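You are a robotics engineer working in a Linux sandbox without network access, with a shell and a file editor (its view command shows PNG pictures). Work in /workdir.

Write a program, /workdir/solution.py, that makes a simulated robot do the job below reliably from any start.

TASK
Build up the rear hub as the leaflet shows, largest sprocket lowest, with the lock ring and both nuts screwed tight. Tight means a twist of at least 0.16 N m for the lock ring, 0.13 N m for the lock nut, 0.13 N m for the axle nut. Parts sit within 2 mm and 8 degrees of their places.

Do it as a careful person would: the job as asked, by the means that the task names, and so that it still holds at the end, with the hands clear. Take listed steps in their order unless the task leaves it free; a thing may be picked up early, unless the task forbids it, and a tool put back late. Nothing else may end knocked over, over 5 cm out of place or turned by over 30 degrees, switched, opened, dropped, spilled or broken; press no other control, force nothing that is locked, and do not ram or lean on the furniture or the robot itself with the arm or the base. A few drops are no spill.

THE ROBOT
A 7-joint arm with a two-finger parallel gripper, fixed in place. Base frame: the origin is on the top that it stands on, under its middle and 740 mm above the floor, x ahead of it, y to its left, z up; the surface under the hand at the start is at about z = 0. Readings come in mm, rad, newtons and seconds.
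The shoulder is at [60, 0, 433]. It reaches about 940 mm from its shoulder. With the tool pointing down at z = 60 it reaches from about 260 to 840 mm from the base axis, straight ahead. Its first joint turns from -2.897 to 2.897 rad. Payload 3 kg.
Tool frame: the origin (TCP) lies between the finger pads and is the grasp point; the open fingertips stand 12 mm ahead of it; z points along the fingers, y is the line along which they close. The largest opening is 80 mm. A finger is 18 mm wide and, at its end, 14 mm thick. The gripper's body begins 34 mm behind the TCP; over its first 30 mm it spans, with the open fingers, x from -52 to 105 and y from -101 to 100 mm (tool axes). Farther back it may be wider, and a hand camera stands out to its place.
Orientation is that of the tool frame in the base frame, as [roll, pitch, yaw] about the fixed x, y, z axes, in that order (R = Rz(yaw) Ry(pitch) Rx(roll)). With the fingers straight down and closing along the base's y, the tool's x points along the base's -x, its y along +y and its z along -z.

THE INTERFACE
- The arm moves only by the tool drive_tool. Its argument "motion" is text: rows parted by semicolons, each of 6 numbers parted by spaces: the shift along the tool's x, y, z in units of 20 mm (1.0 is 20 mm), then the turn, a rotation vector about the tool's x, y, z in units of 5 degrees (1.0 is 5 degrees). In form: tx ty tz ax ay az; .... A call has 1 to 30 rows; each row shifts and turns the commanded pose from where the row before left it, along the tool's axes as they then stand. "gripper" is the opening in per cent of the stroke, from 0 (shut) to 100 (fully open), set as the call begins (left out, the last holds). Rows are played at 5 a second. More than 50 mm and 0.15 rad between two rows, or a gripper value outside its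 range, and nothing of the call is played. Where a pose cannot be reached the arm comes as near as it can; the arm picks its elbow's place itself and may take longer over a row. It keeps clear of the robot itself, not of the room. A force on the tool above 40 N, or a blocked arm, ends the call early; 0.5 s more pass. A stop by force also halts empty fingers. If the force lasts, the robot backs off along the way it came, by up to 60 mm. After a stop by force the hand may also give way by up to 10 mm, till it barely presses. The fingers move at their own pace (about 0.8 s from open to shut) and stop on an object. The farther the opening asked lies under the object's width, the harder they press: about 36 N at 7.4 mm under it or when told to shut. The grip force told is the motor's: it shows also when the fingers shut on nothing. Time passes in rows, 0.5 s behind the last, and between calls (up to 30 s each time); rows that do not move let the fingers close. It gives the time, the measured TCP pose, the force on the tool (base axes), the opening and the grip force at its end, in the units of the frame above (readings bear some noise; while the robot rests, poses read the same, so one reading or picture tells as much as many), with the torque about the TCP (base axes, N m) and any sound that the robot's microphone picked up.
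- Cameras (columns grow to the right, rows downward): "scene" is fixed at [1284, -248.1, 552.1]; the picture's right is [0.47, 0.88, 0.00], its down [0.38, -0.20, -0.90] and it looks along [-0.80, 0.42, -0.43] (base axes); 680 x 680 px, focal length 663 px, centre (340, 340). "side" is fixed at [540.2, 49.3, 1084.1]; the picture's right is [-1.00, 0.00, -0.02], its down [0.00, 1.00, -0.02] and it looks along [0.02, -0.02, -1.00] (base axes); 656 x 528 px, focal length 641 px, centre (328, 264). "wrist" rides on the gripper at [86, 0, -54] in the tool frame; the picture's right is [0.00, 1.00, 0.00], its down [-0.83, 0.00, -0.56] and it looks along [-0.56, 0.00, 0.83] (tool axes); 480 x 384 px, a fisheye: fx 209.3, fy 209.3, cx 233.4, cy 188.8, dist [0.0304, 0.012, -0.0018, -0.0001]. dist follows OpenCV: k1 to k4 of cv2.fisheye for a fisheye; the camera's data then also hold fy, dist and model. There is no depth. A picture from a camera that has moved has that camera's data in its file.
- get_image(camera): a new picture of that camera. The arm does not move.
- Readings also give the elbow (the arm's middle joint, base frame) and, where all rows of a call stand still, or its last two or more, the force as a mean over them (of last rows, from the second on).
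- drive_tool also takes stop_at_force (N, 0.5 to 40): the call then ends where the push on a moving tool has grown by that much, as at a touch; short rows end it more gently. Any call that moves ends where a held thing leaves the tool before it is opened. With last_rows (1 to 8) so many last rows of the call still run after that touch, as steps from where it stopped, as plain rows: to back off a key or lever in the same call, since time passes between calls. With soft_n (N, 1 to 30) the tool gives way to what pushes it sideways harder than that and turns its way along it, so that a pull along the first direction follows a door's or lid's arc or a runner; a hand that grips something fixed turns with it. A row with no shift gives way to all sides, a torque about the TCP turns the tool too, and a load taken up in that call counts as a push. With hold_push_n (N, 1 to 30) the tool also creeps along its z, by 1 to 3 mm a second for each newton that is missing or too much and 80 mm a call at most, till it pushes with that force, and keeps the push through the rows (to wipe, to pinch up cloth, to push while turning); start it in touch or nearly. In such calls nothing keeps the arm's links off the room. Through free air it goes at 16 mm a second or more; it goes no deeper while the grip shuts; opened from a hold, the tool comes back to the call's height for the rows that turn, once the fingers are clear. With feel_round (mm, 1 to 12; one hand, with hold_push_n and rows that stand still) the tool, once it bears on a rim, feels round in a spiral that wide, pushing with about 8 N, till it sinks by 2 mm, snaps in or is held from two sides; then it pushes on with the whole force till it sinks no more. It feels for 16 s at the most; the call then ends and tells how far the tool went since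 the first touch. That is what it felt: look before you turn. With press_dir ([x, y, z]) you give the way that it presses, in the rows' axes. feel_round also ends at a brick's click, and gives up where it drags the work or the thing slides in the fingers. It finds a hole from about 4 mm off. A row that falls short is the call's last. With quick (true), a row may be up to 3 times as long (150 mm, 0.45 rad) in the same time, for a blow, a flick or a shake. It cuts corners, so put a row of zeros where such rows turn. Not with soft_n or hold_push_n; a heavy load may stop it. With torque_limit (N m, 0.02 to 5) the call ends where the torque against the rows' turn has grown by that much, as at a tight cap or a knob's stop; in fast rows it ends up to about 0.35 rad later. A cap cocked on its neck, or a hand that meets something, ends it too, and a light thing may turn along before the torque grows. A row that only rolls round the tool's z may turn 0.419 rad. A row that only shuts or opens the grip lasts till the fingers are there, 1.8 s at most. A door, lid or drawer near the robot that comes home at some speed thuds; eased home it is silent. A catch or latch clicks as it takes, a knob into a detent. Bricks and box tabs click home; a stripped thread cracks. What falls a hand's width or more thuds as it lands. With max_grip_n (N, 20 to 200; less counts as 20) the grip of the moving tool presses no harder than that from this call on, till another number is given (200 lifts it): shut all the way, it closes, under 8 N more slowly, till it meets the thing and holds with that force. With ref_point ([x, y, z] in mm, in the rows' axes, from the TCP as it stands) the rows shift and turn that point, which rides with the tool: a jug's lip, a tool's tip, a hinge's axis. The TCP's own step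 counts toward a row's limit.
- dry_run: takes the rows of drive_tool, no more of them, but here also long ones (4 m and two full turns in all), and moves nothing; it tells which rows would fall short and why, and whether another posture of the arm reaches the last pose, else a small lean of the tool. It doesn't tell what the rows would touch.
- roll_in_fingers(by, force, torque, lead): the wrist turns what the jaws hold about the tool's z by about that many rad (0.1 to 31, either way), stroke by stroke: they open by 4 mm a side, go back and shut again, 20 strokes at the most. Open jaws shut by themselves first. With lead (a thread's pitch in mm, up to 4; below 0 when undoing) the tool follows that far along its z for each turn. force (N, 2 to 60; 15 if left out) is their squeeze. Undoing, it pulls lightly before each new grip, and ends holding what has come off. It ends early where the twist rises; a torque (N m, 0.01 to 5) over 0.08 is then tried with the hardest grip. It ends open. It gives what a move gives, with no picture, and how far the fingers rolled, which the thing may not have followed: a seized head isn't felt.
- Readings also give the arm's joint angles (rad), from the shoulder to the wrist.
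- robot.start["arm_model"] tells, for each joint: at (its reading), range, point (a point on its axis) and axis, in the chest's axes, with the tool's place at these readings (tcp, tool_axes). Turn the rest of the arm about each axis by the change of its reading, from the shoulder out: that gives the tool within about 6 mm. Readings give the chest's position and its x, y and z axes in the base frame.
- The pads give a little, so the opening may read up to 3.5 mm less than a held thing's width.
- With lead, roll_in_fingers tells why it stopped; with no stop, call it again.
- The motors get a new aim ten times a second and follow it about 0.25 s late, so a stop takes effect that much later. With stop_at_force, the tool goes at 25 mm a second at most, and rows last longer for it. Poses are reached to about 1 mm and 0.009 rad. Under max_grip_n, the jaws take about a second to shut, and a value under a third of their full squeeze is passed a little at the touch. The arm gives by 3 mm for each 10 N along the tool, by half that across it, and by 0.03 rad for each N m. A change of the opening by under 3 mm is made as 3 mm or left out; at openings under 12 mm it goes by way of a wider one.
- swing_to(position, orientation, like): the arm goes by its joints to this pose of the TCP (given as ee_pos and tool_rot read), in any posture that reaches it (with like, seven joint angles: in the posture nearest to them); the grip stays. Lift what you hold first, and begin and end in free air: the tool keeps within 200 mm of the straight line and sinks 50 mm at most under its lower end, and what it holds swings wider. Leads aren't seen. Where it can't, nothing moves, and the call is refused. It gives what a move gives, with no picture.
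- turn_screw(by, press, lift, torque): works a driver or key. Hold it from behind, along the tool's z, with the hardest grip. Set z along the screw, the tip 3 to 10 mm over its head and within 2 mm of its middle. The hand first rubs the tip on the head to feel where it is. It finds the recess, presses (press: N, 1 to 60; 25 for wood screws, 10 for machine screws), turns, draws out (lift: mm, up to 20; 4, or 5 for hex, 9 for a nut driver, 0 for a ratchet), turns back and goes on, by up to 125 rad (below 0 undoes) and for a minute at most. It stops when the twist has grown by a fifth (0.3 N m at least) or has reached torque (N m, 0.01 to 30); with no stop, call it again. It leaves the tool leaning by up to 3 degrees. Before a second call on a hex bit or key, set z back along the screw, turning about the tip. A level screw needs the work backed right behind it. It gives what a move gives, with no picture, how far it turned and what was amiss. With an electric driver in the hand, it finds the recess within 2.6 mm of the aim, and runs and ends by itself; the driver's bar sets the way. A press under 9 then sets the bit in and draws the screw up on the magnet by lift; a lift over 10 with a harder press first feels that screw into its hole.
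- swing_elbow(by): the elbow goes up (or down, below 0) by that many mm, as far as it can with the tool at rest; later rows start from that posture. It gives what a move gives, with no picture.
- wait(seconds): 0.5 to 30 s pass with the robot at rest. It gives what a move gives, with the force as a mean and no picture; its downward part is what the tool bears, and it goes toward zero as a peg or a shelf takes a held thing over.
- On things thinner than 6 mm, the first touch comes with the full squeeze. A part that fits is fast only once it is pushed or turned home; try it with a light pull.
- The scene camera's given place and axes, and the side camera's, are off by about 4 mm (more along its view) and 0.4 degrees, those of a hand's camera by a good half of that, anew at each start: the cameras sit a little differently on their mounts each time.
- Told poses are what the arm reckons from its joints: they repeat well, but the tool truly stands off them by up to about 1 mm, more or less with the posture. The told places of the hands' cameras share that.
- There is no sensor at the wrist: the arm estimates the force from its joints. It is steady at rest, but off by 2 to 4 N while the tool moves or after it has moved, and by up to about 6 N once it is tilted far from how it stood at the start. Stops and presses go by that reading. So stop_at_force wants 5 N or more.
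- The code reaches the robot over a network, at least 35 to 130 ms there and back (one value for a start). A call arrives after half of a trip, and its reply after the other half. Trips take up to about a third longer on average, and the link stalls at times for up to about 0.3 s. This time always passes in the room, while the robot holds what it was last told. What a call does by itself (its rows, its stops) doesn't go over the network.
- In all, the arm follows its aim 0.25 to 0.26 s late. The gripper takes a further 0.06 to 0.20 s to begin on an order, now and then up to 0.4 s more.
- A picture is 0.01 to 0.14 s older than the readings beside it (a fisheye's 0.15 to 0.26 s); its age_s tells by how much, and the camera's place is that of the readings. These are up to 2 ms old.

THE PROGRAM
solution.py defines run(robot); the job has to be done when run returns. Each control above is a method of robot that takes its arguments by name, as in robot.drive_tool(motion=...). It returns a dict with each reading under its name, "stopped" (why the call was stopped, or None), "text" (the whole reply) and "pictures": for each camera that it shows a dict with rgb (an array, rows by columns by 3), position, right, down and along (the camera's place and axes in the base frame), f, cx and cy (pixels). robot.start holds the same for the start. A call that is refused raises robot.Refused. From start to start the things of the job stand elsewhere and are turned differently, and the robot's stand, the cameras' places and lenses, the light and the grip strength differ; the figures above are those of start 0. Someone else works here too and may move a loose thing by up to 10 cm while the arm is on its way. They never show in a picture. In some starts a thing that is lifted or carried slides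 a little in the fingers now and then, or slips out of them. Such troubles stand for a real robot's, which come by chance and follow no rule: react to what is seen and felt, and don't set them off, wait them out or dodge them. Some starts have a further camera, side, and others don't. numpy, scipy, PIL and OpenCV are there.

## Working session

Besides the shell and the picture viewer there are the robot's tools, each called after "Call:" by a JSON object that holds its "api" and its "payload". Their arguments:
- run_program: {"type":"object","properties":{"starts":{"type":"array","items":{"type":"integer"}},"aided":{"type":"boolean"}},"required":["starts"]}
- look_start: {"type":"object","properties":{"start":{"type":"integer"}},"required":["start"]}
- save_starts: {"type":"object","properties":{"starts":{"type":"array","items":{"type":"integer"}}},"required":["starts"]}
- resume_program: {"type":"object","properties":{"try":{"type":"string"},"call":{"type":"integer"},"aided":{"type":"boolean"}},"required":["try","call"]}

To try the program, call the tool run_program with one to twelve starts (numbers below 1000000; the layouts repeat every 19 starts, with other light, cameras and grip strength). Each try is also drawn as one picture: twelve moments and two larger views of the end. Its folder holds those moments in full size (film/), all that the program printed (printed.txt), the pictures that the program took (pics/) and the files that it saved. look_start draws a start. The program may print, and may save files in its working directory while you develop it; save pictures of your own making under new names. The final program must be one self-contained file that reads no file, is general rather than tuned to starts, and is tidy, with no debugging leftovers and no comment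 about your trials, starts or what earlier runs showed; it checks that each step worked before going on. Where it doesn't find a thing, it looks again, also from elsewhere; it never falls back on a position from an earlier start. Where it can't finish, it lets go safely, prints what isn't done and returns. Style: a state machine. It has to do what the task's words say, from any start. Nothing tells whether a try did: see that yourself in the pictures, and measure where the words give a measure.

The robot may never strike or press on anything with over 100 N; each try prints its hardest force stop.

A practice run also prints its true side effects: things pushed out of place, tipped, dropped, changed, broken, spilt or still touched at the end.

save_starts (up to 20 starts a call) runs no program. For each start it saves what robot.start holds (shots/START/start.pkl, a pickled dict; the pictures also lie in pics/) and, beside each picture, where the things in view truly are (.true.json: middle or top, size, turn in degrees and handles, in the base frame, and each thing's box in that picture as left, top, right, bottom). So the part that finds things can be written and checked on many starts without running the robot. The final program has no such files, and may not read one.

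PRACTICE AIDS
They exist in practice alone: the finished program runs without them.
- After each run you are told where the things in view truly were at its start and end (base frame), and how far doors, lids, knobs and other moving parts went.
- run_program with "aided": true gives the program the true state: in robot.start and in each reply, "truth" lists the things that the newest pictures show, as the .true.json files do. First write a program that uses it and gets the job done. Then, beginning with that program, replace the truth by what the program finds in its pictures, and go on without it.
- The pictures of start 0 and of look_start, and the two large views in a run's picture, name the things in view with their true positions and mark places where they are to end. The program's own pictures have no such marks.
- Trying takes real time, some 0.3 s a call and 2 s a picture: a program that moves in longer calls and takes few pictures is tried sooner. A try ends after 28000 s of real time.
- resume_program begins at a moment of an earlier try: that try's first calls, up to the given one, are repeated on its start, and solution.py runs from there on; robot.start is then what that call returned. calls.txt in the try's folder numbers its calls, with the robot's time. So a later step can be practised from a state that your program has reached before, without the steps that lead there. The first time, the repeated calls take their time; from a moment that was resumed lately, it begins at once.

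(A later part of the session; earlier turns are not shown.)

```bash
cd /workdir && sed -n 1,420p src/60_job.py
```

```text
# ---------------------------------------------------------------- the job

BENCH = np.array([(-220, 40), (-220, -140), (-50, -150), (110, -150), (280, -140), (310, 50), (140, 50)])
STAGES = ((-20, -140), (50, -140), (120, -140), (130, -80), (190, -70), (250, -80), (255, -145))
SETBACKS_PER_PART = 10
STATES_PER_PART = 250
SCANS_PER_PART = 3
DARK_NUT = 0.46


class Job:
    """A state machine: each state is a method that returns the next state."""

    def __init__(self, robot):
        self.arm = Arm(robot)
        self.room = self.arm.room
        self.parts, self.hub_shape = kit(), hub_shape()
        self.board = self.hub = None
        self.leaflet = leaflet_pose((0, -30, 0, 0))
        self.stack, self.spots, self.scans, self.misses = [], [], 0, 0
        self.part = self.held = self.last = self.trouble = None
        self.width = self.steps = self.setbacks = self.presses = self.misfits = self.doubts = self.grabs = 0

    def run(self):
        state = self.survey
        while state is not None and self.setbacks <= SETBACKS_PER_PART and self.steps <= STATES_PER_PART:
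            self.steps += 1
            try:
                state = state()
            except (Trouble, self.arm.robot.Refused) as trouble:
                note('TROUBLE', trouble)
                self.trouble, self.setbacks, state = trouble, self.setbacks + 1, self.recover
        self.finish()

    # ------------------------------------------------------------ what is where

    def furnish(self):
        things = self.room.things
        things['board'] = [box((-300, -180, 0), (300, 120, BOARD_TOP)).placed(self.board)]
        things['wall'] = [box((-2000, 560, -500), (2000, 760, 1500)).placed(self.board)]
        things['holders'] = [solid.placed(self.board) for solid in holders(self.parts)]
        things['leaflet'] = [box((-217, 0, -150), (217, 314, 6)).placed(self.board @ self.leaflet)]
        things['hub'] = [solid.placed(self.hub) for solid in self.hub_shape.solids]
        for part in self.parts:
            if part in self.stack:
                part.pose = self.hub @ pose((0, 0, part.seat), turn(EZ, part.phase))
            things[part.name] = [] if part.pose is None else [solid.placed(part.pose) for solid in part.solids]
        lost = self.part is not None and self.part.disc and self.part.pose is None and self.held is None
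        things['lost disc'] = [box((-400, -300, 0), (400, 200, BOARD_TOP + 2 * self.part.radius)).placed(self.board)] if lost else []

    def blockers(self, picture, *skip):
        solids = self.room.solids(('table', 'column', 'lost disc') + skip)
        if self.held is not None and self.part.name not in skip:
            solids += [solid.placed(picture.tool @ self.held) for solid in self.part.solids]
        return solids

    def measure_hub(self, pictures):
        """The hub stands loose on the board: find where it is now."""
        hub, fits = shifted(self.hub, -self.hub[2, 3] * EZ), []
        sights = [Sight(picture, self.hub_shape, on_ground(hub), self.blockers(picture, 'hub', 'board', 'holders')) for picture in pictures]
        for spread in ((1.2, 1.2, 0.4, 0.5), (5, 5, 0.4, 4)):
            fits.append(Fit(sights, spread))
            note('hub', fits[-1])
            if fits[-1].score > 0.42:
                break
        fit = fits[-1] if fits[-1].score > 1.15 * fits[0].score else fits[0]
        if fit.score < 0.22:
            raise Trouble('the hub is not where it was')
        self.hub = sights[0].place(fit.x)
        self.furnish()

    def follow_hub(self):
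        """See from above whether the hub has been moved, and the board with it."""
        old, near = shifted(self.hub, -self.hub[2, 3] * EZ), bearing(self.arm.T[:3, 3] - self.hub[:3, 3])
        try:
            picture = self.arm.view(old[:3, 3], [old[:3, 3] + 100 * heading(near + a) + 360 * EZ for a in (0, 90, -90, 180)])
        except Trouble:
            return

        in_hand = [] if self.held is None else [solid.placed(picture.tool @ self.held) for solid in self.part.solids]
        on_hub = self.stack + [self.part] * (self.held is None and self.was_at_hub())

        def fit_hub(T):
            stack = [solid.placed(T @ pose((0, 0, part.seat))) for part in on_hub for solid in part.solids]
            fit = Fit([Sight(picture, self.hub_shape, on_ground(T), stack + in_hand)], (7, 7, 0.01, 3))
            return fit.score * min(1, fit.support / 100), on_ground(T)(fit.x)

        def fit_board(T):
            return Fit(self.board_sights(picture, on_ground(T))[1:], (2, 2, 0.01, 1)).score

        score, hub = fit_hub(old)
        note('overview', score, hub[:3, 3] - old[:3, 3])
        rough = find_board(picture, self.parts)[1] if score < 0.34 else None
        if rough is not None and gap(rough, old)[0] < 140:
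            starts = [pose(rough[:3, 3] + off, turn(EZ, yaw) @ old[:3, :3]) for off in circle(9, 0, 5) for yaw in range(-30, 31, 6)]
            score, hub = max([(1.25 * score, hub)] + [fit_hub(T) for T in starts], key=lambda result: result[0])
        if score > 0.36 and gap(hub, old)[0] > 5:
            moved = max((hub @ inverse(old), np.eye(4)), key=lambda M: fit_board(M @ self.board))
            note('MOVED', score, hub[:3, 3] - old[:3, 3], moved[:3, 3])
            self.hub, self.board, self.leaflet = hub, moved @ self.board, inverse(moved @ self.board) @ self.board @ self.leaflet
            for part in self.parts:
                part.pose = None if part.pose is None else moved @ part.pose
            self.furnish()

    def best_fit(self, pictures, starts, spread, bias=None, **options):
        """(score, pose) of the part from the best of the first guesses. A held part's poses are in the tool frame."""
        part, found = self.part, []
        blockers = [self.blockers(picture, part.name) for picture in pictures]
        for start in starts:
            guesses = [start if self.held is None else picture.tool @ start for picture in pictures]
            fit = Fit([Sight(picture, part.shape, lambda x, T=T: T @ nudge(x), solids)
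                       for picture, T, solids in zip(pictures, guesses, blockers)], spread, **options)
            found.append((fit.score * min(1, fit.support / 40) + (bias(start) if bias else 0), start @ nudge(fit.x), fit))
        best = max(found, key=lambda result: result[0])
        note('fit', part.name, best[0], best[2], 'of', len(found), np.sort([f[0] for f in found])[::-1][1:5])
        return best[:2]

    def respin(self, pictures, T):
        """After a mishap only its splines and holes tell which way round a sprocket is."""
        if not (self.part.teeth and self.setbacks):
            return T
        starts = [turned(T, EZ, spin) for spin in np.arange(0, 360 / np.gcd(self.part.teeth, 9), 3)]
        found = self.best_fit(pictures, starts, (0.3, 0.3, 0.3, 0.3, 0.3, 2), search=0)[1]
        note('respin', bearing((inverse(T) @ found)[:3, 0]))
        return found

    def aim_at(self, pictures, spread, grip):
        """Measure the part once more, and give the tool's pose for the grip."""
        part = self.part
        score, found = self.best_fit(pictures, [part.pose], spread)
        if score < 0.25:
            raise Trouble('the %s is not where it was' % part.name)
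        part.pose = self.respin(pictures, found)
        self.furnish()
        return found @ grip

    # ------------------------------------------------------------ states: getting to know the bench

    def set_board(self, board):
        self.board = self.hub = board
        for part in self.parts:
            part.pose = None if part.home is None else board @ part.home
        self.furnish()

    def find_board_in(self, pictures):
        score, board = max((find_board(picture, self.parts) for picture in pictures), key=lambda result: result[0])
        note('rough board', score)
        if board is None:
            raise Trouble('the board is nowhere to be seen')
        self.set_board(board)

    def survey(self):
        """Find the board roughly from where the cameras are, then from above it."""
        arm = self.arm
        self.find_board_in([arm.look(camera) for camera in arm.robot.start['pictures']])
        over = [[pose(self.board[:3, 3] + 310 * EZ, turn(EZ, yaw) @ DOWN)] for yaw in range(0, 360, 30)]
        arm.go(arm.choose([(RNG.uniform(0, self.setbacks) + 0.2 * gap(poses[0], arm.T)[1], poses) for poses in over])[1])
        picture = arm.look()
        self.find_board_in([picture])
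        fit = Fit(self.board_sights(picture, on_ground(self.board)), (7, 7, 0.01, 2), search=5000)
        note('board', fit)
        if fit.score < 0.27:
            raise Trouble('the board can not be made out')
        self.set_board(fit.sights[0].place(fit.x))
        return self.calibrate

    def board_sights(self, picture, place):
        """The hub, and the spacers on their posts."""
        spacers = [part for part in self.parts if part.kind == 'spacer' and part not in self.stack]
        return [Sight(picture, self.hub_shape, place)] + [
            Sight(picture, part.shape, lambda x, part=part: place(x) @ part.home, self.room.things['hub']) for part in spacers]

    def calibrate(self):
        """Find how the wrist camera truly sits, from pictures of the hub as the hand rolls above it."""
        arm, board = self.arm, self.board
        sweeps = [[pose(board[:3, 3] + (TIP + 28) * EZ, turn(EZ, yaw + way * i) @ DOWN) for i in range(4)]
                  for yaw in range(0, 360, 20) for way in (-80, 80)]
        poses = arm.choose([(0.1 * gap(poses[0], arm.T)[1], poses) for poses in sweeps])[1]
        arm.go(poses)
        pictures = [arm.look()]
        for T in poses[1:]:
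            arm.move(T, rest=1)
            pictures.append(arm.look())

        def seen_from(C):
            return lambda x: C @ inverse(nudge(x[4:])) @ inverse(C) @ on_ground(board)(x)

        sights = [sight for picture in pictures for sight in self.board_sights(picture, seen_from(picture.T))]
        fit = Fit(sights, (2.5, 2.5, 0.2, 0.7, 1.8, 1.8, 1.8, 0.25, 0.25, 0.25), search=8000)
        note('calibration', fit)
        if fit.score < 0.32:
            raise Trouble('the board is not where it was')
        arm.mount = arm.mount @ nudge(fit.x[4:])
        self.set_board(on_ground(board)(fit.x))
        for picture in pictures:
            picture.T = picture.tool @ arm.mount
        self.measure_leaflet(pictures)
        return self.next_part

    def measure_leaflet(self, pictures):
        """Where the leaflet can't be made out, the arm keeps well away from it."""
        sights = [Sight(picture, leaflet_shape(), lambda x: self.board @ leaflet_pose(x), self.room.things['hub']) for picture in pictures]
        fit = max((Fit(sights, (8, 6, 1.5, 0.7), (0, y, yaw, 0), most=200) for y in (-20, -7, 7, 20) for yaw in (-6, -2, 2, 6)),
                  key=lambda fit: fit.score)
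        note('leaflet', fit)
        if fit.score > 0.62:
            self.leaflet = leaflet_pose(fit.x)
            self.furnish()

    def next_part(self):
        if self.parts[-1] in self.stack:
            return None
        self.part = [part for part in self.parts if part not in self.stack][0]
        self.steps = self.setbacks = self.presses = self.grabs = self.scans = self.misses = self.width = 0
        self.last = self.part.pose
        return self.fetch

    def fetch(self):
        part = self.part
        if part.pose is None:
            return self.search
        if part.home is not None and self.setbacks:
            home = self.board @ part.home
            stands = part.disc and abs(part.pose[2, 3] - home[2, 3]) < 4 and abs(part.pose[:3, 2] @ home[:3, 2]) > 0.993
            if not stands or self.setbacks % 4 == 0:
                return self.take_fallen
        return {'plate': self.pinch_plate, 'cog': self.take_cog, 'spacer': self.take_spacer}.get(part.kind, self.take_upright)

    # ------------------------------------------------------------ states: finding a loose part

    def scan(self):
        """Look down on the bench and note where small things lie."""
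        pictures, blockers = [], []
        self.scans += 1
        if self.scans > SCANS_PER_PART:
            raise Trouble('the %s is nowhere to be seen' % self.part.name)
        for x, y in BENCH + RNG.uniform(-45, 45, (len(BENCH), 2)) * (self.scans > 1):
            eyes = apply(self.board, [(x, y, 200), (x, y - 40, 240), (0.7 * x, y - 40, 290)])
            try:
                picture = self.arm.view(apply(self.board, (x, y, 0)), eyes)
            except Trouble:
                continue
            pictures.append(picture)
            blockers.append(self.room.solids(('table', 'board')) + picture_hand(picture))
        self.spots = find_spots(pictures, blockers, self.board, SMALL_SPOTS if self.part.small else SPACER_SPOTS)
        self.misses = 0
        note('spots', [(round(float(s), 2), look, *apply(inverse(self.board), p)[:2].astype(int).tolist()) for s, look, p in self.spots[:12]])
        return self.search

    def close_ups(self, point):
        """Pictures of a point on the bench from two sides."""
        arm, options = self.arm, []
        balls, solids = arm.balls(), self.room.solids(('table', self.part.name))
        outward = np.cross(EZ, point - arm.kin.shoulder)
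        for height, lean in itertools.product((48, 80, 130), (0, 18, 35)):
            hovers = np.array([pose(point, turn(outward, -lean) @ turn(EZ, yaw) @ DOWN) @ pose((0, 0, -height))
                               for yaw in range(0, 360, 20)])
            free = self.room.hand_clearance(hovers, balls) > 8
            blind = [hidden(point + circle(6, 4, 6), (T @ arm.mount)[:3, 3], solids).mean() for T in hovers]
            for first, span in itertools.product(range(0, 18, 2), (-6, 6, -4, 4, -2, 2)):
                way = (first + np.arange(0, span + np.sign(span), np.sign(span))) % 18
                if free[way].all() and arm.kin.stretch(hovers[first]) < 0.99:
                    cost = height / 100 + lean / 50 + (6 - abs(span)) / 8 + blind[way[0]] + blind[way[-1]]
                    options.append((cost + 0.1 * gap(hovers[first], arm.T)[1], list(hovers[way[[0, -1]]])))
        return self.look_twice(arm.choose(options, 2.3)[1])

    def look_twice(self, poses):
        self.arm.go(poses)
        first = self.arm.look()
        self.arm.approach(poses[1])
        return [first, self.arm.look()]

    def resting(self, part, point, R):
        """The pose in which the part, turned so, rests on the board or the table at this point."""
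        edges = apply(inverse(self.board), point * (1, 1, 0) + part.shape.sharp[:, 0] @ R.T)
        return pose((*point[:2], (ground(edges) - edges[:, 2]).max() - 0.3), R)

    def is_borne(self, part, T):
        """Whether the part could lie so: on the ground, and propped up if it is aslant."""
        edges = apply(T, part.shape.sharp[:, 0])
        apart = self.room.distance(edges, (part.name,))
        touching = edges[apart < 2.0, 2]
        aslant = 0.25 < abs(T[2, 2]) < 0.975
        return apart.min() > -3 and len(touching) > 0 and (not aslant or np.ptp(touching) > 4)

    def recognise(self, part, point, pictures):
        """(score, pose) of the part, if it were the thing at this point."""
        blockers = [self.blockers(picture, part.name) for picture in pictures]

        def fit_from(T, spread, **options):
            sights = [Sight(picture, part.shape, lambda x: T @ nudge(x), solids) for picture, solids in zip(pictures, blockers)]
            fit = Fit(sights, spread, most=250, **options)
            found = T @ nudge(fit.x)
            return fit.score * min(1, fit.support / 70) * (1 if self.is_borne(part, found) else 0.75), found, fit

        def best(results, count=1):
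            return sorted(results, key=lambda result: -result[0])[:count]

        spins, spin = ([turn(EZ, a) for a in (0, 20, 40)], 8) if part.kind == 'nut' else ([np.eye(3)], 0.01)
        leans = [turn(self.board[:3, :3] @ heading(a), tilt) for a in range(0, 360, 45) for tilt in (20, 45, 90)]
        if part.below != part.above:
            leans += [turn(EX, 180)]
        starts = [self.resting(part, point, R @ S) for R in leans for S in spins[::2]]
        if part.home is not None:
            starts += [shifted(T, up * EZ) for T in starts[::3] + [self.resting(part, point, np.eye(3))] for up in (8, 16)]
        others = best((fit_from(T, (3, 3, 2.5, 8, 8, 1.5 * spin), search=500, rounds=1) for T in starts), 4)
        other, = best(fit_from(T, (1, 1, 1, 4, 4, spin), search=500) for _, T, _ in others)
        flat, = best(fit_from(self.resting(part, p, S), (3, 3, 0.7, 0.01, 0.01, spin)) for S in spins for p in (point, other[1][:3, 3]))
        note(part.name, 'flat', flat[0], flat[2], apply(inverse(self.board), flat[1][:3, 3]))
        note('   other', other[0], other[2], apply(inverse(self.board), other[1][:3, 3]), 'tilt', angle_between(other[1][:3, 2], EZ))
        if other[0] < flat[0] + 0.03:
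            return flat[0], self.resting(part, flat[1][:3, 3], flat[1][:3, :3])
        return other[0], other[1] @ pose(R=turn(EX, 180 * (other[1][2, 2] < 0 and part.below == part.above)))

    def enter_nut(self, score, T, pictures):
        """The darker of the loose nuts is the lock nut; only a nut that lies flat shows its shade well."""
        shade = side_shade(pictures, T)
        note('shade', shade)
        shade = shade if T[2, 2] > 0.99 else np.clip(shade, DARK_NUT - 0.02, DARK_NUT + 0.02)
        nuts = [part for part in self.parts if part.kind == 'nut' and part not in self.stack]
        seen = [(score, shade, T)] + [(nut.trust, nut.shade, nut.pose) for nut in nuts if nut.pose is not None and gap(nut.pose, T)[0] > 8]
        seen = sorted(sorted(seen, key=lambda nut: -nut[0])[:len(nuts)], key=lambda nut: nut[1])
        seen.insert(len(seen) if len(seen) == len(nuts) or shade < DARK_NUT else 0, (0.0, 0.0, None))
        for nut, found in zip(nuts, seen):
            nut.trust, nut.shade, nut.pose = found

    def identify(self, point, candidates):
        """Look closely at a spot; tells whether one of the candidates lies there."""
        pictures = self.close_ups(point)
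        score, T, part = max(((*self.recognise(part, point, pictures), part) for part in candidates), key=lambda result: result[0])
        if score < 0.42:
            return False
        note('FOUND', part.name, score)
        if part.kind == 'nut':
            self.enter_nut(score, T, pictures)
        elif part.pose is None or score > part.trust:
            part.trust, part.pose = score, T
        self.furnish()
        return True

    def is_known(self, point):
        """Whether a part whose place is known lies at this point of the bench."""
        return any(solid.distance(np.array([[*point[:2], part.pose[2, 3]]]))[0] < 7
                   for part in self.parts for solid in self.room.things[part.name])

    def loose(self):
        """The parts to look out for."""
        if not self.part.small:
            return [self.part]
        return [part for part in self.parts if part not in self.stack and (part.home is None or part is self.part)]

    def search(self):
        """Find the loose parts: each clear spot of the last scan is looked at closely."""
        loose = self.loose()
        self.spots = [spot for spot in self.spots if (spot[1] != 'red') == self.part.small and not self.is_known(spot[2])]
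        more = any(part.pose is None for part in loose) and self.spots and self.spots[0][0] > 0.5
        if self.part.pose is not None and not more:
            return self.fetch
        if not self.spots or self.misses >= 3 + self.scans:
            return self.scan
        point = self.spots[0][2]
        self.spots = [spot for spot in self.spots if np.linalg.norm(spot[2] - point) > 12]
        try:
            self.misses += not self.identify(point, [part for part in loose if part.name != 'lock nut'])
        except Trouble:
            self.misses += 1
        return self.search

    def look_round(self, centre, sides):
        """Pictures of a place on the bench from these sides of the board, and from above."""
        pictures = []
        for out in [self.board[:3, :3] @ heading(side) for side in sides] + [0 * EZ]:
            eyes = [centre + far * out + height * EZ for far, height in ((120, 150), (110, 190), (80, 240), (30, 290))]
            try:
                pictures.append(self.arm.view(centre, eyes if out.any() else eyes[1:]))
            except Trouble:
                continue
        if not pictures:
            raise Trouble('the arm can not look at the bench')
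        return pictures

    def search_disc(self):
        """Look for a disc round where it last was, then all over the bench."""
        part, home = self.part, self.board @ self.part.home
        last = self.last[:3, 3] * (1, 1, 0)
        places = [last, last] + sorted(apply(self.board, np.c_[BENCH, 0 * BENCH[:, 0]]), key=lambda p: np.linalg.norm(p - last))
        if self.scans >= len(places):
            raise Trouble('the %s is nowhere to be seen' % part.name)
        centre = places[self.scans] + 35 * EZ
        pictures = self.look_round(centre, (135, 225, 315) if self.scans == 1 else (90, 270))
        self.scans += 1
        blockers = [self.room.solids(('table', 'board', 'holders', 'lost disc')) + picture_hand(picture) for picture in pictures]
        guesses = [self.last, home] + DiscFinder(part, pictures, blockers).search(*fallen_guesses(part, self.board, centre))
        starts = [turned(T, EZ, spin) for T in guesses for spin in part.spins]
        _, found = self.best_fit(pictures, starts, (2.5, 2.5, 2.5, 4, 4, 3), search=1000, most=300)
        score, found = self.best_fit(pictures, [turned(found, EZ, spin) for spin in part.spins], (1, 1, 1, 2, 2, 2))
        note('disc at', score, apply(inverse(self.board), found[:3, 3]), 'tilt', angle_between(found[:3, 2], EZ))
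        if score < 0.36:
            return self.search_disc
        self.scans = 0
        part.pose = turned(found, EX, 180 * (found[:3, 2] @ (EZ + 0.15 * home[:3, 2]) < 0))
        self.furnish()
        return self.fetch

    # ------------------------------------------------------------ states: picking up

    def holding(self):
        """Whether the fingers stand as far apart as the part is wide; a pad may sink between teeth or into rubber."""
        slack = 15 if self.part.disc else 9 if self.part.soft else 3.5
        return max(0.6, self.width - slack) < self.arm.opening < self.width + 3

    def is_pinched(self):
        """Whether a disc is held by its faces."""
        return self.part.disc and self.width < 3

    def close_on(self, width, lift):
        """Shut the fingers on so much of the part, and lift it."""
        arm, part = self.arm, self.part
```

```bash
cd /workdir && sed -n 420,800p src/60_job.py
```

```text
        arm, part = self.arm, self.part
        self.width, self.misfits, self.doubts = width, 0, 0
        arm.grip(width - 2.8 if part.soft else 0, 3)
        note('gripped', arm.opening, arm.reply['finger_force'], (inverse(arm.T) @ part.pose)[:3, 3])
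        if not self.holding():
            raise Trouble('the fingers have missed the %s' % part.name)
        held = inverse(arm.T) @ part.pose
        if self.is_pinched():
            held = pose(held[:3, 3] * (1, 0, 1), axes(np.sign(held[1, 2]) * EY, held[:3, 0]))
        elif width > part.radius:
            held[1, 3] = 0
        self.held, part.pose = held, None
        self.furnish()
        arm.load, arm.level = load_balls(part, held), self.is_pinched()
        arm.rise(lift, 5)

    def pinch_plate(self):
        arm, part = self.arm, self.part
        options = []
        for flip, off in itertools.product((1, -1), (0, -15, 15, -25, 25)):
            grip = face_grip(part, bearing(part.pose[2, :2]) + off, flip)
            T, across = part.pose @ grip, part.pose[:3, 2]
            poses = [shifted(T, 32 * EZ + side * 65 * across) for side in (-1, 1)] + [shifted(T, 32 * EZ), T, shifted(T, 110 * EZ)]
            if self.room.hand_clearance(poses, hand_balls(18), (part.name,)).min() > 3:
                options.append((abs(off) / 50, poses, grip))
        _, poses, grip = arm.choose(options)
        arm.go(poses)
        pictures = [arm.look()]
        arm.move(poses[1], rest=1, opening=18)
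        pictures.append(arm.look())
        T = self.aim_at(pictures, (1.5, 1.5, 1, 1, 0.3, 2), grip)
        arm.move(shifted(T, 32 * EZ))
        arm.settle(T, 0.35)
        self.close_on(2 * part.below, 110)
        return self.thread_plate

    def rim_reach(self, most):
        """How far the fingertips may stand under the part while it is let onto the splines."""
        floor = max(other.seat + other.above for other in self.stack if other.kind != 'spacer')
        return float(np.clip(157 - floor, 4.2, most))

    def take_across(self, grips, width):
        """Grip the part across its diameter with the best of the (cost, grip)s."""
        arm, part = self.arm, self.part
        opening = min(80, width + 14)
        rise = 12 + (part.radius if abs(part.pose[2, 2]) < 0.5 else 2)
        options = []
        for cost, grip in grips:
            T = part.pose @ grip
            way = [shifted(T, height * EZ) for height in np.linspace(0, rise, 4)]
            clear = self.room.hand_clearance(way, hand_balls(opening), (part.name,)).min()
            low = self.lowest(0, min(80, width + 8), grip) if clear > 1.5 else None
            if low is not None:
                options.append((cost + 0.1 * max(0, 6 - clear) + 0.1 * max(0, low - max(155, part.seat + 0.5)), [way[-1], T], grip))
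        _, poses, grip = arm.choose(options)
        if arm.opening < opening - 3:
            arm.grip(opening)
        arm.go(poses)
        arm.grip(opening)
        arm.settle(self.aim_at([arm.look()], (1.5, 1.5, 0.7, 1, 1, 2), grip), 0.35)
        self.close_on(width, rise)

    def take_cog(self):
        part = self.part
        up = bearing(part.pose[2, :2])
        arounds = [a for a in valleys(part) + 90 if abs((a - up + 180) % 360 - 180) < 25]
        reach = self.rim_reach(12)
        self.take_across([(abs(lean + 2 * reach - 78) / 60 + abs((a - up + 180) % 360 - 180) / 60, rim_grip(a, lean, reach))
                          for a in arounds for lean in range(50, 76, 5)], 2 * part.radius)
        return self.thread_ring

    def take_spacer(self):
        self.take_across([(abs(lean - 50) / 60 + abs(off) / 200, rim_grip(side + off, lean, self.rim_reach(9)))
                          for side in (90, 270) for off in (0, 15, -15, 30, -30, 45, -45) for lean in (42, 46, 50, 55)], 41)
        return self.thread_ring

    def small_opening(self):
        return 2 * self.part.radius + (10 if self.part.kind == 'nut' else 8)

    def plan_small(self, grips, opening):
        """The way to a small part for the best of the (cost, grip)s, that grip and the opening; None if none will do."""
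        arm, part = self.arm, self.part
        balls, whim = hand_balls(opening), 0.15 * max(0, self.setbacks - 1)
        grips = sorted([(cost + RNG.uniform(0, whim), grip) for cost, grip in grips], key=lambda option: option[0])
        for first in range(0, min(len(grips), 150), 30):
            options = []
            for cost, grip in grips[first:first + 30]:
                T = part.pose @ grip
                hover = T @ pose((0, 0, -40))
                clear = self.room.hand_clearance([between(T, hover, s) for s in (0.1, 0.3, 0.55, 1)], balls, (part.name,)).min()
                for roll, back in ((100, 0), (-100, 0), (50, 0), (-50, 0), (50, 50), (-50, 50), (0, 50)) if clear > 1 else ():
                    aside = hover @ pose((0, 0, -back), turn(EZ, roll))
                    if self.room.hand_clearance([between(hover, aside, s) for s in (0.35, 0.7, 1)], balls).min() > min(6, clear):
                        extra = 0.2 * max(0, 3 - clear) + 30 / (abs(roll) + 40) + back / 200 + 0.1 * gap(aside, arm.T)[1]
                        options.append((cost + extra, [aside, hover, T, shifted(T, 60 * EZ)], grip, opening))
            try:
                return arm.choose(sorted(options, key=lambda option: option[0])[:60])[1:]
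            except Trouble:
                continue
        return None

    def take_small(self, poses, grip, opening):
        """Look at a small part from two sides and take it."""
        arm, part = self.arm, self.part
        arm.grip(opening)
        tilt = 0.01 if part.pose[2, 2] > 0.995 else 3
        T = self.aim_at(self.look_twice(poses), (1.5, 1.5, 0.7 + tilt / 3, tilt, tilt, 5 if part.kind == 'nut' else 0.01), grip)
        arm.approach(T @ pose((0, 0, -25)))
        arm.settle(T, 0.35, -7 * T[:3, 2])
        self.close_on(2 * part.radius, 60)

    def take_upright(self):
        part, opening = self.part, self.small_opening()
        grips = [(0, grip) for grip in upright_grips(part) if self.arm.kin.stretch(part.pose @ grip) < 0.985
                 and self.room.hand_clearance(part.pose @ grip, hand_balls(opening), (part.name,))[0] > 0.5]
        plan = self.plan_small(grips, opening) if part.pose[2, 2] > 0.995 else None
        if plan is None:
            return self.take_slanted
        self.take_small(*plan)
        return self.carry

    def rate_slanted(self, opening, offset):
        """(cost, grip)s for the small part as it lies, each as deep as there is room, the hand offset along its jaws."""
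        part, grips = self.part, []
        shut = hand_balls(2 * part.radius)
        balls = np.vstack([hand_balls(opening), shut[np.abs(shut[:, 2] - 4) < 8]])
        for shallow in slanted_grips(part):
            deeper = np.array([shallow @ pose((0, 0, reach)) for reach in np.arange(-1, 7.1, 0.5)])
            stretch = self.arm.kin.stretch(part.pose @ deeper[6])
            if stretch > 0.995 or pad_overlap(part, deeper[-1]) < 1.5:
                continue
            clear = self.room.hand_clearance(part.pose @ deeper @ pose((0, offset, 0)), balls, (part.name,))
            options = [(4 * max(0, 1 - pad_overlap(part, grip) / 5) + abs(inverse(grip)[0, 3]) / 12 + off_flats(part, grip) / 2
                        + 20 * max(0, stretch - 0.96) + standing_pose(part, grip, shut)[0], grip @ pose((0, offset, 0)))
                       for grip in deeper[np.cumprod(clear > 0.8).astype(bool)][::-4] if pad_overlap(part, grip) > 1.5]
            grips += [min(options, key=lambda option: option[0])] if options else []
        return grips

    def take_slanted(self):
        """Take a small part that lies tilted, on its side or far out, to stand it on the board.
        Where there is no room for the hand over it, the wide open jaws gather it in from one side."""
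        part, opening = self.part, self.small_opening()
        plan = self.plan_small(self.rate_slanted(opening, 0), opening)
        if plan is None:
            plan = self.plan_small([grip for side in (-1, 1) for grip in self.rate_slanted(80, side * (36.5 - part.radius))], 80)
        if plan is None:
            return self.shove
        self.take_small(*plan)
        return self.stand_up

    def rate_leaned(self, grip_at, leans, pressing=False):
        """(cost, grip)s from all round a thin part, each reaching as far under it as there is room; their width and opening.
        Where there is no room under the part, pressing fingertips bear on the ground."""
        part, rated = self.part, []
        across = grip_at is diameter_grip
        width = 2 * part.radius if across else part.radius - 16.4
        opening, most = min(80, width + (8 if across else 10)), self.rim_reach(7) if across and not part.small else 4.5
        reaches, balls = np.r_[np.linspace(most, 3.5, 3), part.below + 1.7], hand_balls(opening)
        for towards, side, lean in itertools.product(valleys(part), (90,) if across else (90, -90), leans):
            grips = np.array([grip_at(part, towards, side, lean, reach) for reach in reaches])
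            tools = part.pose @ grips
            tools[-1, 2, 3] += 3
            free = np.flatnonzero(self.room.hand_clearance(tools, balls, (part.name,)) > (1.5, 1.5, 1.5, 0.5 if pressing else np.inf))
            stretch = self.arm.kin.stretch(tools[0])
            if len(free) and stretch < 0.995:
                rated.append(((0, 0.1, 0.3, 0.8)[free[0]] + abs(lean - leans[0]) / 30 + 10 * max(0, stretch - 0.9), grips[free[0]]))
        return rated, width, opening

    def rate_pinches(self):
        part = self.part
        grips = [face_grip(part, around, flip) for around in range(0, 360, 10) for flip in (1, -1)]
        clear = self.room.hand_clearance(part.pose @ np.array(grips), hand_balls(14), (part.name,))
        return [(1 + (part.pose @ grip)[2, 2], grip) for grip, room in zip(grips, clear) if room > 2], 2 * part.below, 14

    def fallen_grips(self):
        """The kinds of grip for a thin part that has left its holder, the most useful first."""
        part, leaned, upright = self.part, (45, 53, 60, 38), (0, 10, -10, 20, -20, 30)
        if part.kind in ('cog', 'spacer'):
            yield self.rate_leaned(diameter_grip, leaned[:3])
        if part.disc:
            yield self.rate_pinches()
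        if part.kind == 'plate':
            yield self.rate_leaned(edge_grip, leaned)
        else:
            yield self.rate_leaned(diameter_grip, upright, True)
        if not part.small:
            yield self.rate_leaned(edge_grip, upright, True)
        if part.disc:
            yield self.rate_leaned(edge_grip, leaned, True)

    def take_fallen(self):
        """Take a disc, a spacer or the washer as it lies; every third time, with the next best kind of grip."""
        arm, part = self.arm, self.part
        self.grabs += 1
        plans = ((self.plan_small(grips, opening), width, opening) for grips, width, opening in self.fallen_grips())
        plans = list(itertools.islice((found for found in plans if found[0]), 1 + (self.grabs % 3 == 0)))
        if not plans:
            return self.shove
        plan, width, opening = plans[-1]
        note('fallen', len(plans), width)
        arm.grip(opening)
        T = self.aim_at(self.look_twice(plan[0]), (1.5, 1.5, 1, 2, 2, 2 if part.disc else 0.01), plan[1])
        note('grip', plan[1][:3, 3], plan[1][:3, 2], 'tool z', T[:3, 2])
        arm.approach(T @ pose((0, 0, -25)))
        last_way = -3.5 * T[:3, 2] if width < 3 else 3.5 * EZ
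        arm.settle(shifted(T, last_way), 0.35, -7 * T[:3, 2])
        stopped = arm.drive(shifted(arm.aim, -last_way), step=1, stop_at_force=6)
        note('touch', stopped, arm.T[:3, 3] - T[:3, 3], arm.reply['force'])
        self.close_on(width, 90 if T[2, 3] > 100 else 60)
        return self.carry

    def shove(self):
        """Push a part that offers no grip towards open ground with the shut fingers."""
        arm, part, options = self.arm, self.part, []
        centre, rim, balls = part.pose[:3, 3], apply(part.pose, circle(part.radius, 0, 24)), hand_balls(0)
        outward, body = unit(centre - apply(self.board, (0, -30, 0))), balls[balls[:, 2] < -30]
        for point in RNG.choice(rim, 2000) if centre[2] < 100 else ():
            way, lean = heading(bearing(centre - point) + RNG.uniform(-65, 65)), RNG.uniform(0, 35)
            R = turn(heading(RNG.uniform(0, 360)), lean) @ turn(EZ, RNG.uniform(0, 360)) @ DOWN
            start = pose(point - 20 * way - 12 * R[:, 2], R)
            low = max(point[2] - 3, ground(apply(inverse(self.board), point)) + 0.8)
            start[2, 3] += low - (apply(start, balls[:, :3])[:, 2] - balls[:, 3]).min()
            above, end = start @ pose((0, 0, -45)), shifted(start, 40 * way)
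            down, along = ([between(start, T, share) for share in (0, 0.25, 0.5, 0.75, 1)] for T in (above, end))
            if (self.room.hand_clearance(along[::-2], balls, (part.name,)).min() > 0.5 and self.room.hand_clearance(down, balls).min() > 0.5
                    and self.room.hand_clearance(along, balls, (part.name,)).min() > 0.5 and self.room.hand_clearance(down + along, body).min() > 5):
                there = np.vstack([rim[::3], centre + circle(30, 105, 8)]) + 30 * way
                crowded = np.clip(15 - self.room.distance(there, ('table', 'board', part.name)), 0, 30).mean()
                options.append((crowded / 4 + 0.3 * way @ outward + lean / 100 + RNG.uniform(0, 0.3), [above, start, end]))
        above, start, end = poses = arm.choose(options)[1]
        arm.grip(0)
        arm.go(poses)
        if not arm.drive(start, step=3, stop_at_force=6):
            arm.drive(end, step=3, stop_at_force=8)
            arm.move(start, step=15)
        arm.move(above)
        part.pose = shifted(part.pose, 0.75 * (end - start)[:3, 3])
        raise Trouble('the %s offers no grip' % part.name)

    def plan_slot(self, opening):
        """The way down into a free slot with the held disc, and back out of it."""
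        arm, part = self.arm, self.part
        up, options = bearing(-self.held[2, :2]), []
        slots = [other for other in self.parts if other.disc and (other is part or other in self.stack)]
        for slot, yaw, off in itertools.product(slots, (0, 180), (0, -15, 15, -30, 30)):
            standing = pose((*slot.home[:2, 3], 9 + part.radius), turn(EZ, yaw) @ turn(EX, 90) @ turn(EZ, 90 - up + off))
            T = self.board @ standing @ inverse(self.held)
            poses = [shifted(T, 45 * EZ), T, T @ pose((0, 0, -35))]
            if self.room.hand_clearance(poses, hand_balls(opening)).min() > 1.5:
                options.append(((slot.radius - part.radius) / 40 + abs(off) / 40 + 0.1 * gap(T, arm.T)[1], poses))
        return arm.choose(options)[1]

    def stand_in_slot(self):
        """Stand a disc that can't be threaded as it is held in a free slot, to take it anew."""
        arm, part = self.arm, self.part
        self.misfits = -1
        if not self.is_pinched():
            self.measure_held([arm.look()])
        opening = min(80, self.width + 10)
        poses = self.plan_slot(opening)
        arm.go(poses)
        T, across, height, error = poses[1], self.board[:3, 1], 28, 0.0
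        foot = (T @ self.held)[:3, 3] - part.radius * EZ
        untried = []
        for _ in range(40):
            untried = untried or sorted(np.arange(-3.6, 3.7, 0.3), key=abs)
            shift = untried[0] - error
            arm.move(shifted(arm.aim, 3 * EZ), shifted(T, shift * across + height * EZ))
            arm.push(height + 4, 5)
            reached, height = (apply(arm.T @ inverse(T), foot) - foot) @ across, arm.T[2, 3] - T[2, 3] + 3
            note('slot', untried[0], reached, height - 3, arm.reply['force'], arm.opening)
            if height < 14.5:
                break
            untried, error = [place for place in untried if abs(place - reached) > 0.18], (error + reached - shift) / 2
        else:
            arm.move(poses[0])
            raise Trouble('the %s does not go into a slot' % part.name)
        part.pose = arm.T @ self.held
        arm.grip(opening)
        self.let_go()
        arm.move(arm.aim @ pose((0, 0, -35)), step=15)
        return self.locate

    def stages(self):
        """(cost, point of the board)s where the held part can be laid down: the thin ones go on top of holders."""
        part = self.part
        if not part.small:
            blocks = [(0.2 * i, (*other.home[:2, 3], 25)) for i, other in enumerate(self.parts[:2]) if other in self.stack]
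            return blocks + [(0.1, (x, 40.5, 28)) for x in (147.5, 222.5) if part.kind == 'plate']
        points = apply(self.board, [(x, y, 16) for x, y in STAGES])
        return [(max(0, 60 - room) / 30, (x, y, BOARD_TOP))
                for (x, y), point, room in zip(STAGES, points, self.room.distance(points, ('table', 'board')))
                if room > 35 and self.arm.kin.stretch(pose(point, DOWN)) < 0.95]

    def stand_up(self):
        """Set the held part down on its base at a place where it can be taken well."""
        arm, part = self.arm, self.part
        _, tool = standing_pose(part, inverse(self.held), hand_balls(arm.opening))
        opening, options = min(80, self.width + 13), []
        for (cost, point), yaw in itertools.product(self.stages(), range(0, 360, 30)):
            T = self.board @ pose(point, turn(EZ, yaw)) @ tool
            clear = self.room.hand_clearance([shifted(T, height * EZ) for height in (5, 20, 40)], hand_balls(opening))
            if clear.min() > 4:
                options.append((cost + 0.1 * gap(T, arm.T)[1] + max(0, 25 - clear[-1]) / 25, [shifted(T, 40 * EZ), T]))
        above, T = arm.choose(options)[1]
        arm.go([above, T])
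        arm.settle(shifted(T, 4 * EZ), 0.5)
        stopped = arm.push(4.5, 5, 1)
        note('set down', stopped, arm.T[:3, 3] - T[:3, 3])
        laid = arm.T @ self.held
        arm.grip(opening)
        self.let_go()
        arm.rise(35)
        self.presses += 1
        if not part.small:
            part.pose = laid
            return self.locate
        if not self.identify(laid[:3, 3], [part]) or self.presses > 4:
            raise Trouble('the %s does not stand where it was put' % part.name)
        return self.fetch

    def carry(self):
        """Go on with what is in the hand."""
        part = self.part
        lean = angle_between(self.held[:3, 2], -EZ)
        if self.doubts > 1 or self.misfits > 4:
            return self.put_aside
        if part.small:
            return self.onto_axle if lean < 5.7 else self.stand_up
        if self.is_pinched():
            return self.thread_plate if part.kind == 'plate' and self.misfits < 1 else self.stand_in_slot
        if lean < 34.5:
            return self.stand_up
        return self.stand_in_slot if part.disc and (self.width < part.radius or self.misfits > 1) else self.thread_ring

    def let_go(self):
        self.held, self.arm.load, self.arm.level = None, np.zeros((0, 4)), False

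    # ------------------------------------------------------------ states: onto the axle

    def measure_small(self, picture):
        """Where a small part sits in the fingers; its size is left free, so that it tells nothing of the depth.
        Tells whether it is there at all: the jaws hardly feel the soft seal."""
        part, held = self.part, self.held

        def place(x):
            return pose(held[:3, 3] + x[:3], rotmat(np.radians(x[3:6])) @ held[:3, :3])

        sight = Sight(picture, part.shape, lambda x: picture.tool @ place(x) @ np.diag([1 + x[6]] * 3 + [1]), self.blockers(picture, part.name))
        spin = 4 if part.kind == 'nut' else 0.01
        close, wide = (Fit([sight], (0.3 * size, 0.5, 0.7 * size, 1, 2 * size, spin, 0.03), search=3000) for size in (1, 4))
        note('held', close, place(close.x)[:3, 3])
        note('wide', wide, place(wide.x)[:3, 3])
        if wide.score > max(0.35, close.score + 0.08):
            self.held = place(wide.x * (1, 0, 1, 0, 1, 1, 0))
        elif close.score > 0.3:
            self.held = place(close.x * (1, 0, 1, 0, 0, 1, 0))
        return not part.soft or self.arm.reply['finger_force'] > 1.5 or max(close.score, wide.score) > 0.25

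    def onto_axle(self):
        """Bring a small part over the axle's tip, and look at both."""
        arm, part = self.arm, self.part
        above, options = TIP + part.below + 5, []
        for phase, roll in itertools.product(range(0, 360, 30), (-90, 90)):
            poses = [self.tool_for(above, phase + roll), self.tool_for(above, phase), self.tool_for(part.seat, phase)]
            options.append((0.1 * gap(poses[0], arm.T)[1], poses, phase))
        _, poses, part.phase = arm.choose(options)
        pictures = self.look_twice(poses)
        self.measure_hub(pictures)
        if not self.measure_small(pictures[-1]):
            raise Trouble('the %s is not in the hand' % part.name)
        return self.slide_on

    def slide_on(self):
        """Push the part down the axle; where it lands on the tip, feel round for it."""
        arm, part = self.arm, self.part
        into_freehub = part.seat < COLLAR
        entry = (RIM if into_freehub else TIP) + part.below
        if into_freehub:
            arm.move(self.tool_for(TIP + part.below + 5, part.phase), self.tool_for(entry + 8, part.phase), step=20)
        arm.settle(self.tool_for(entry + 2.5, part.phase))
```

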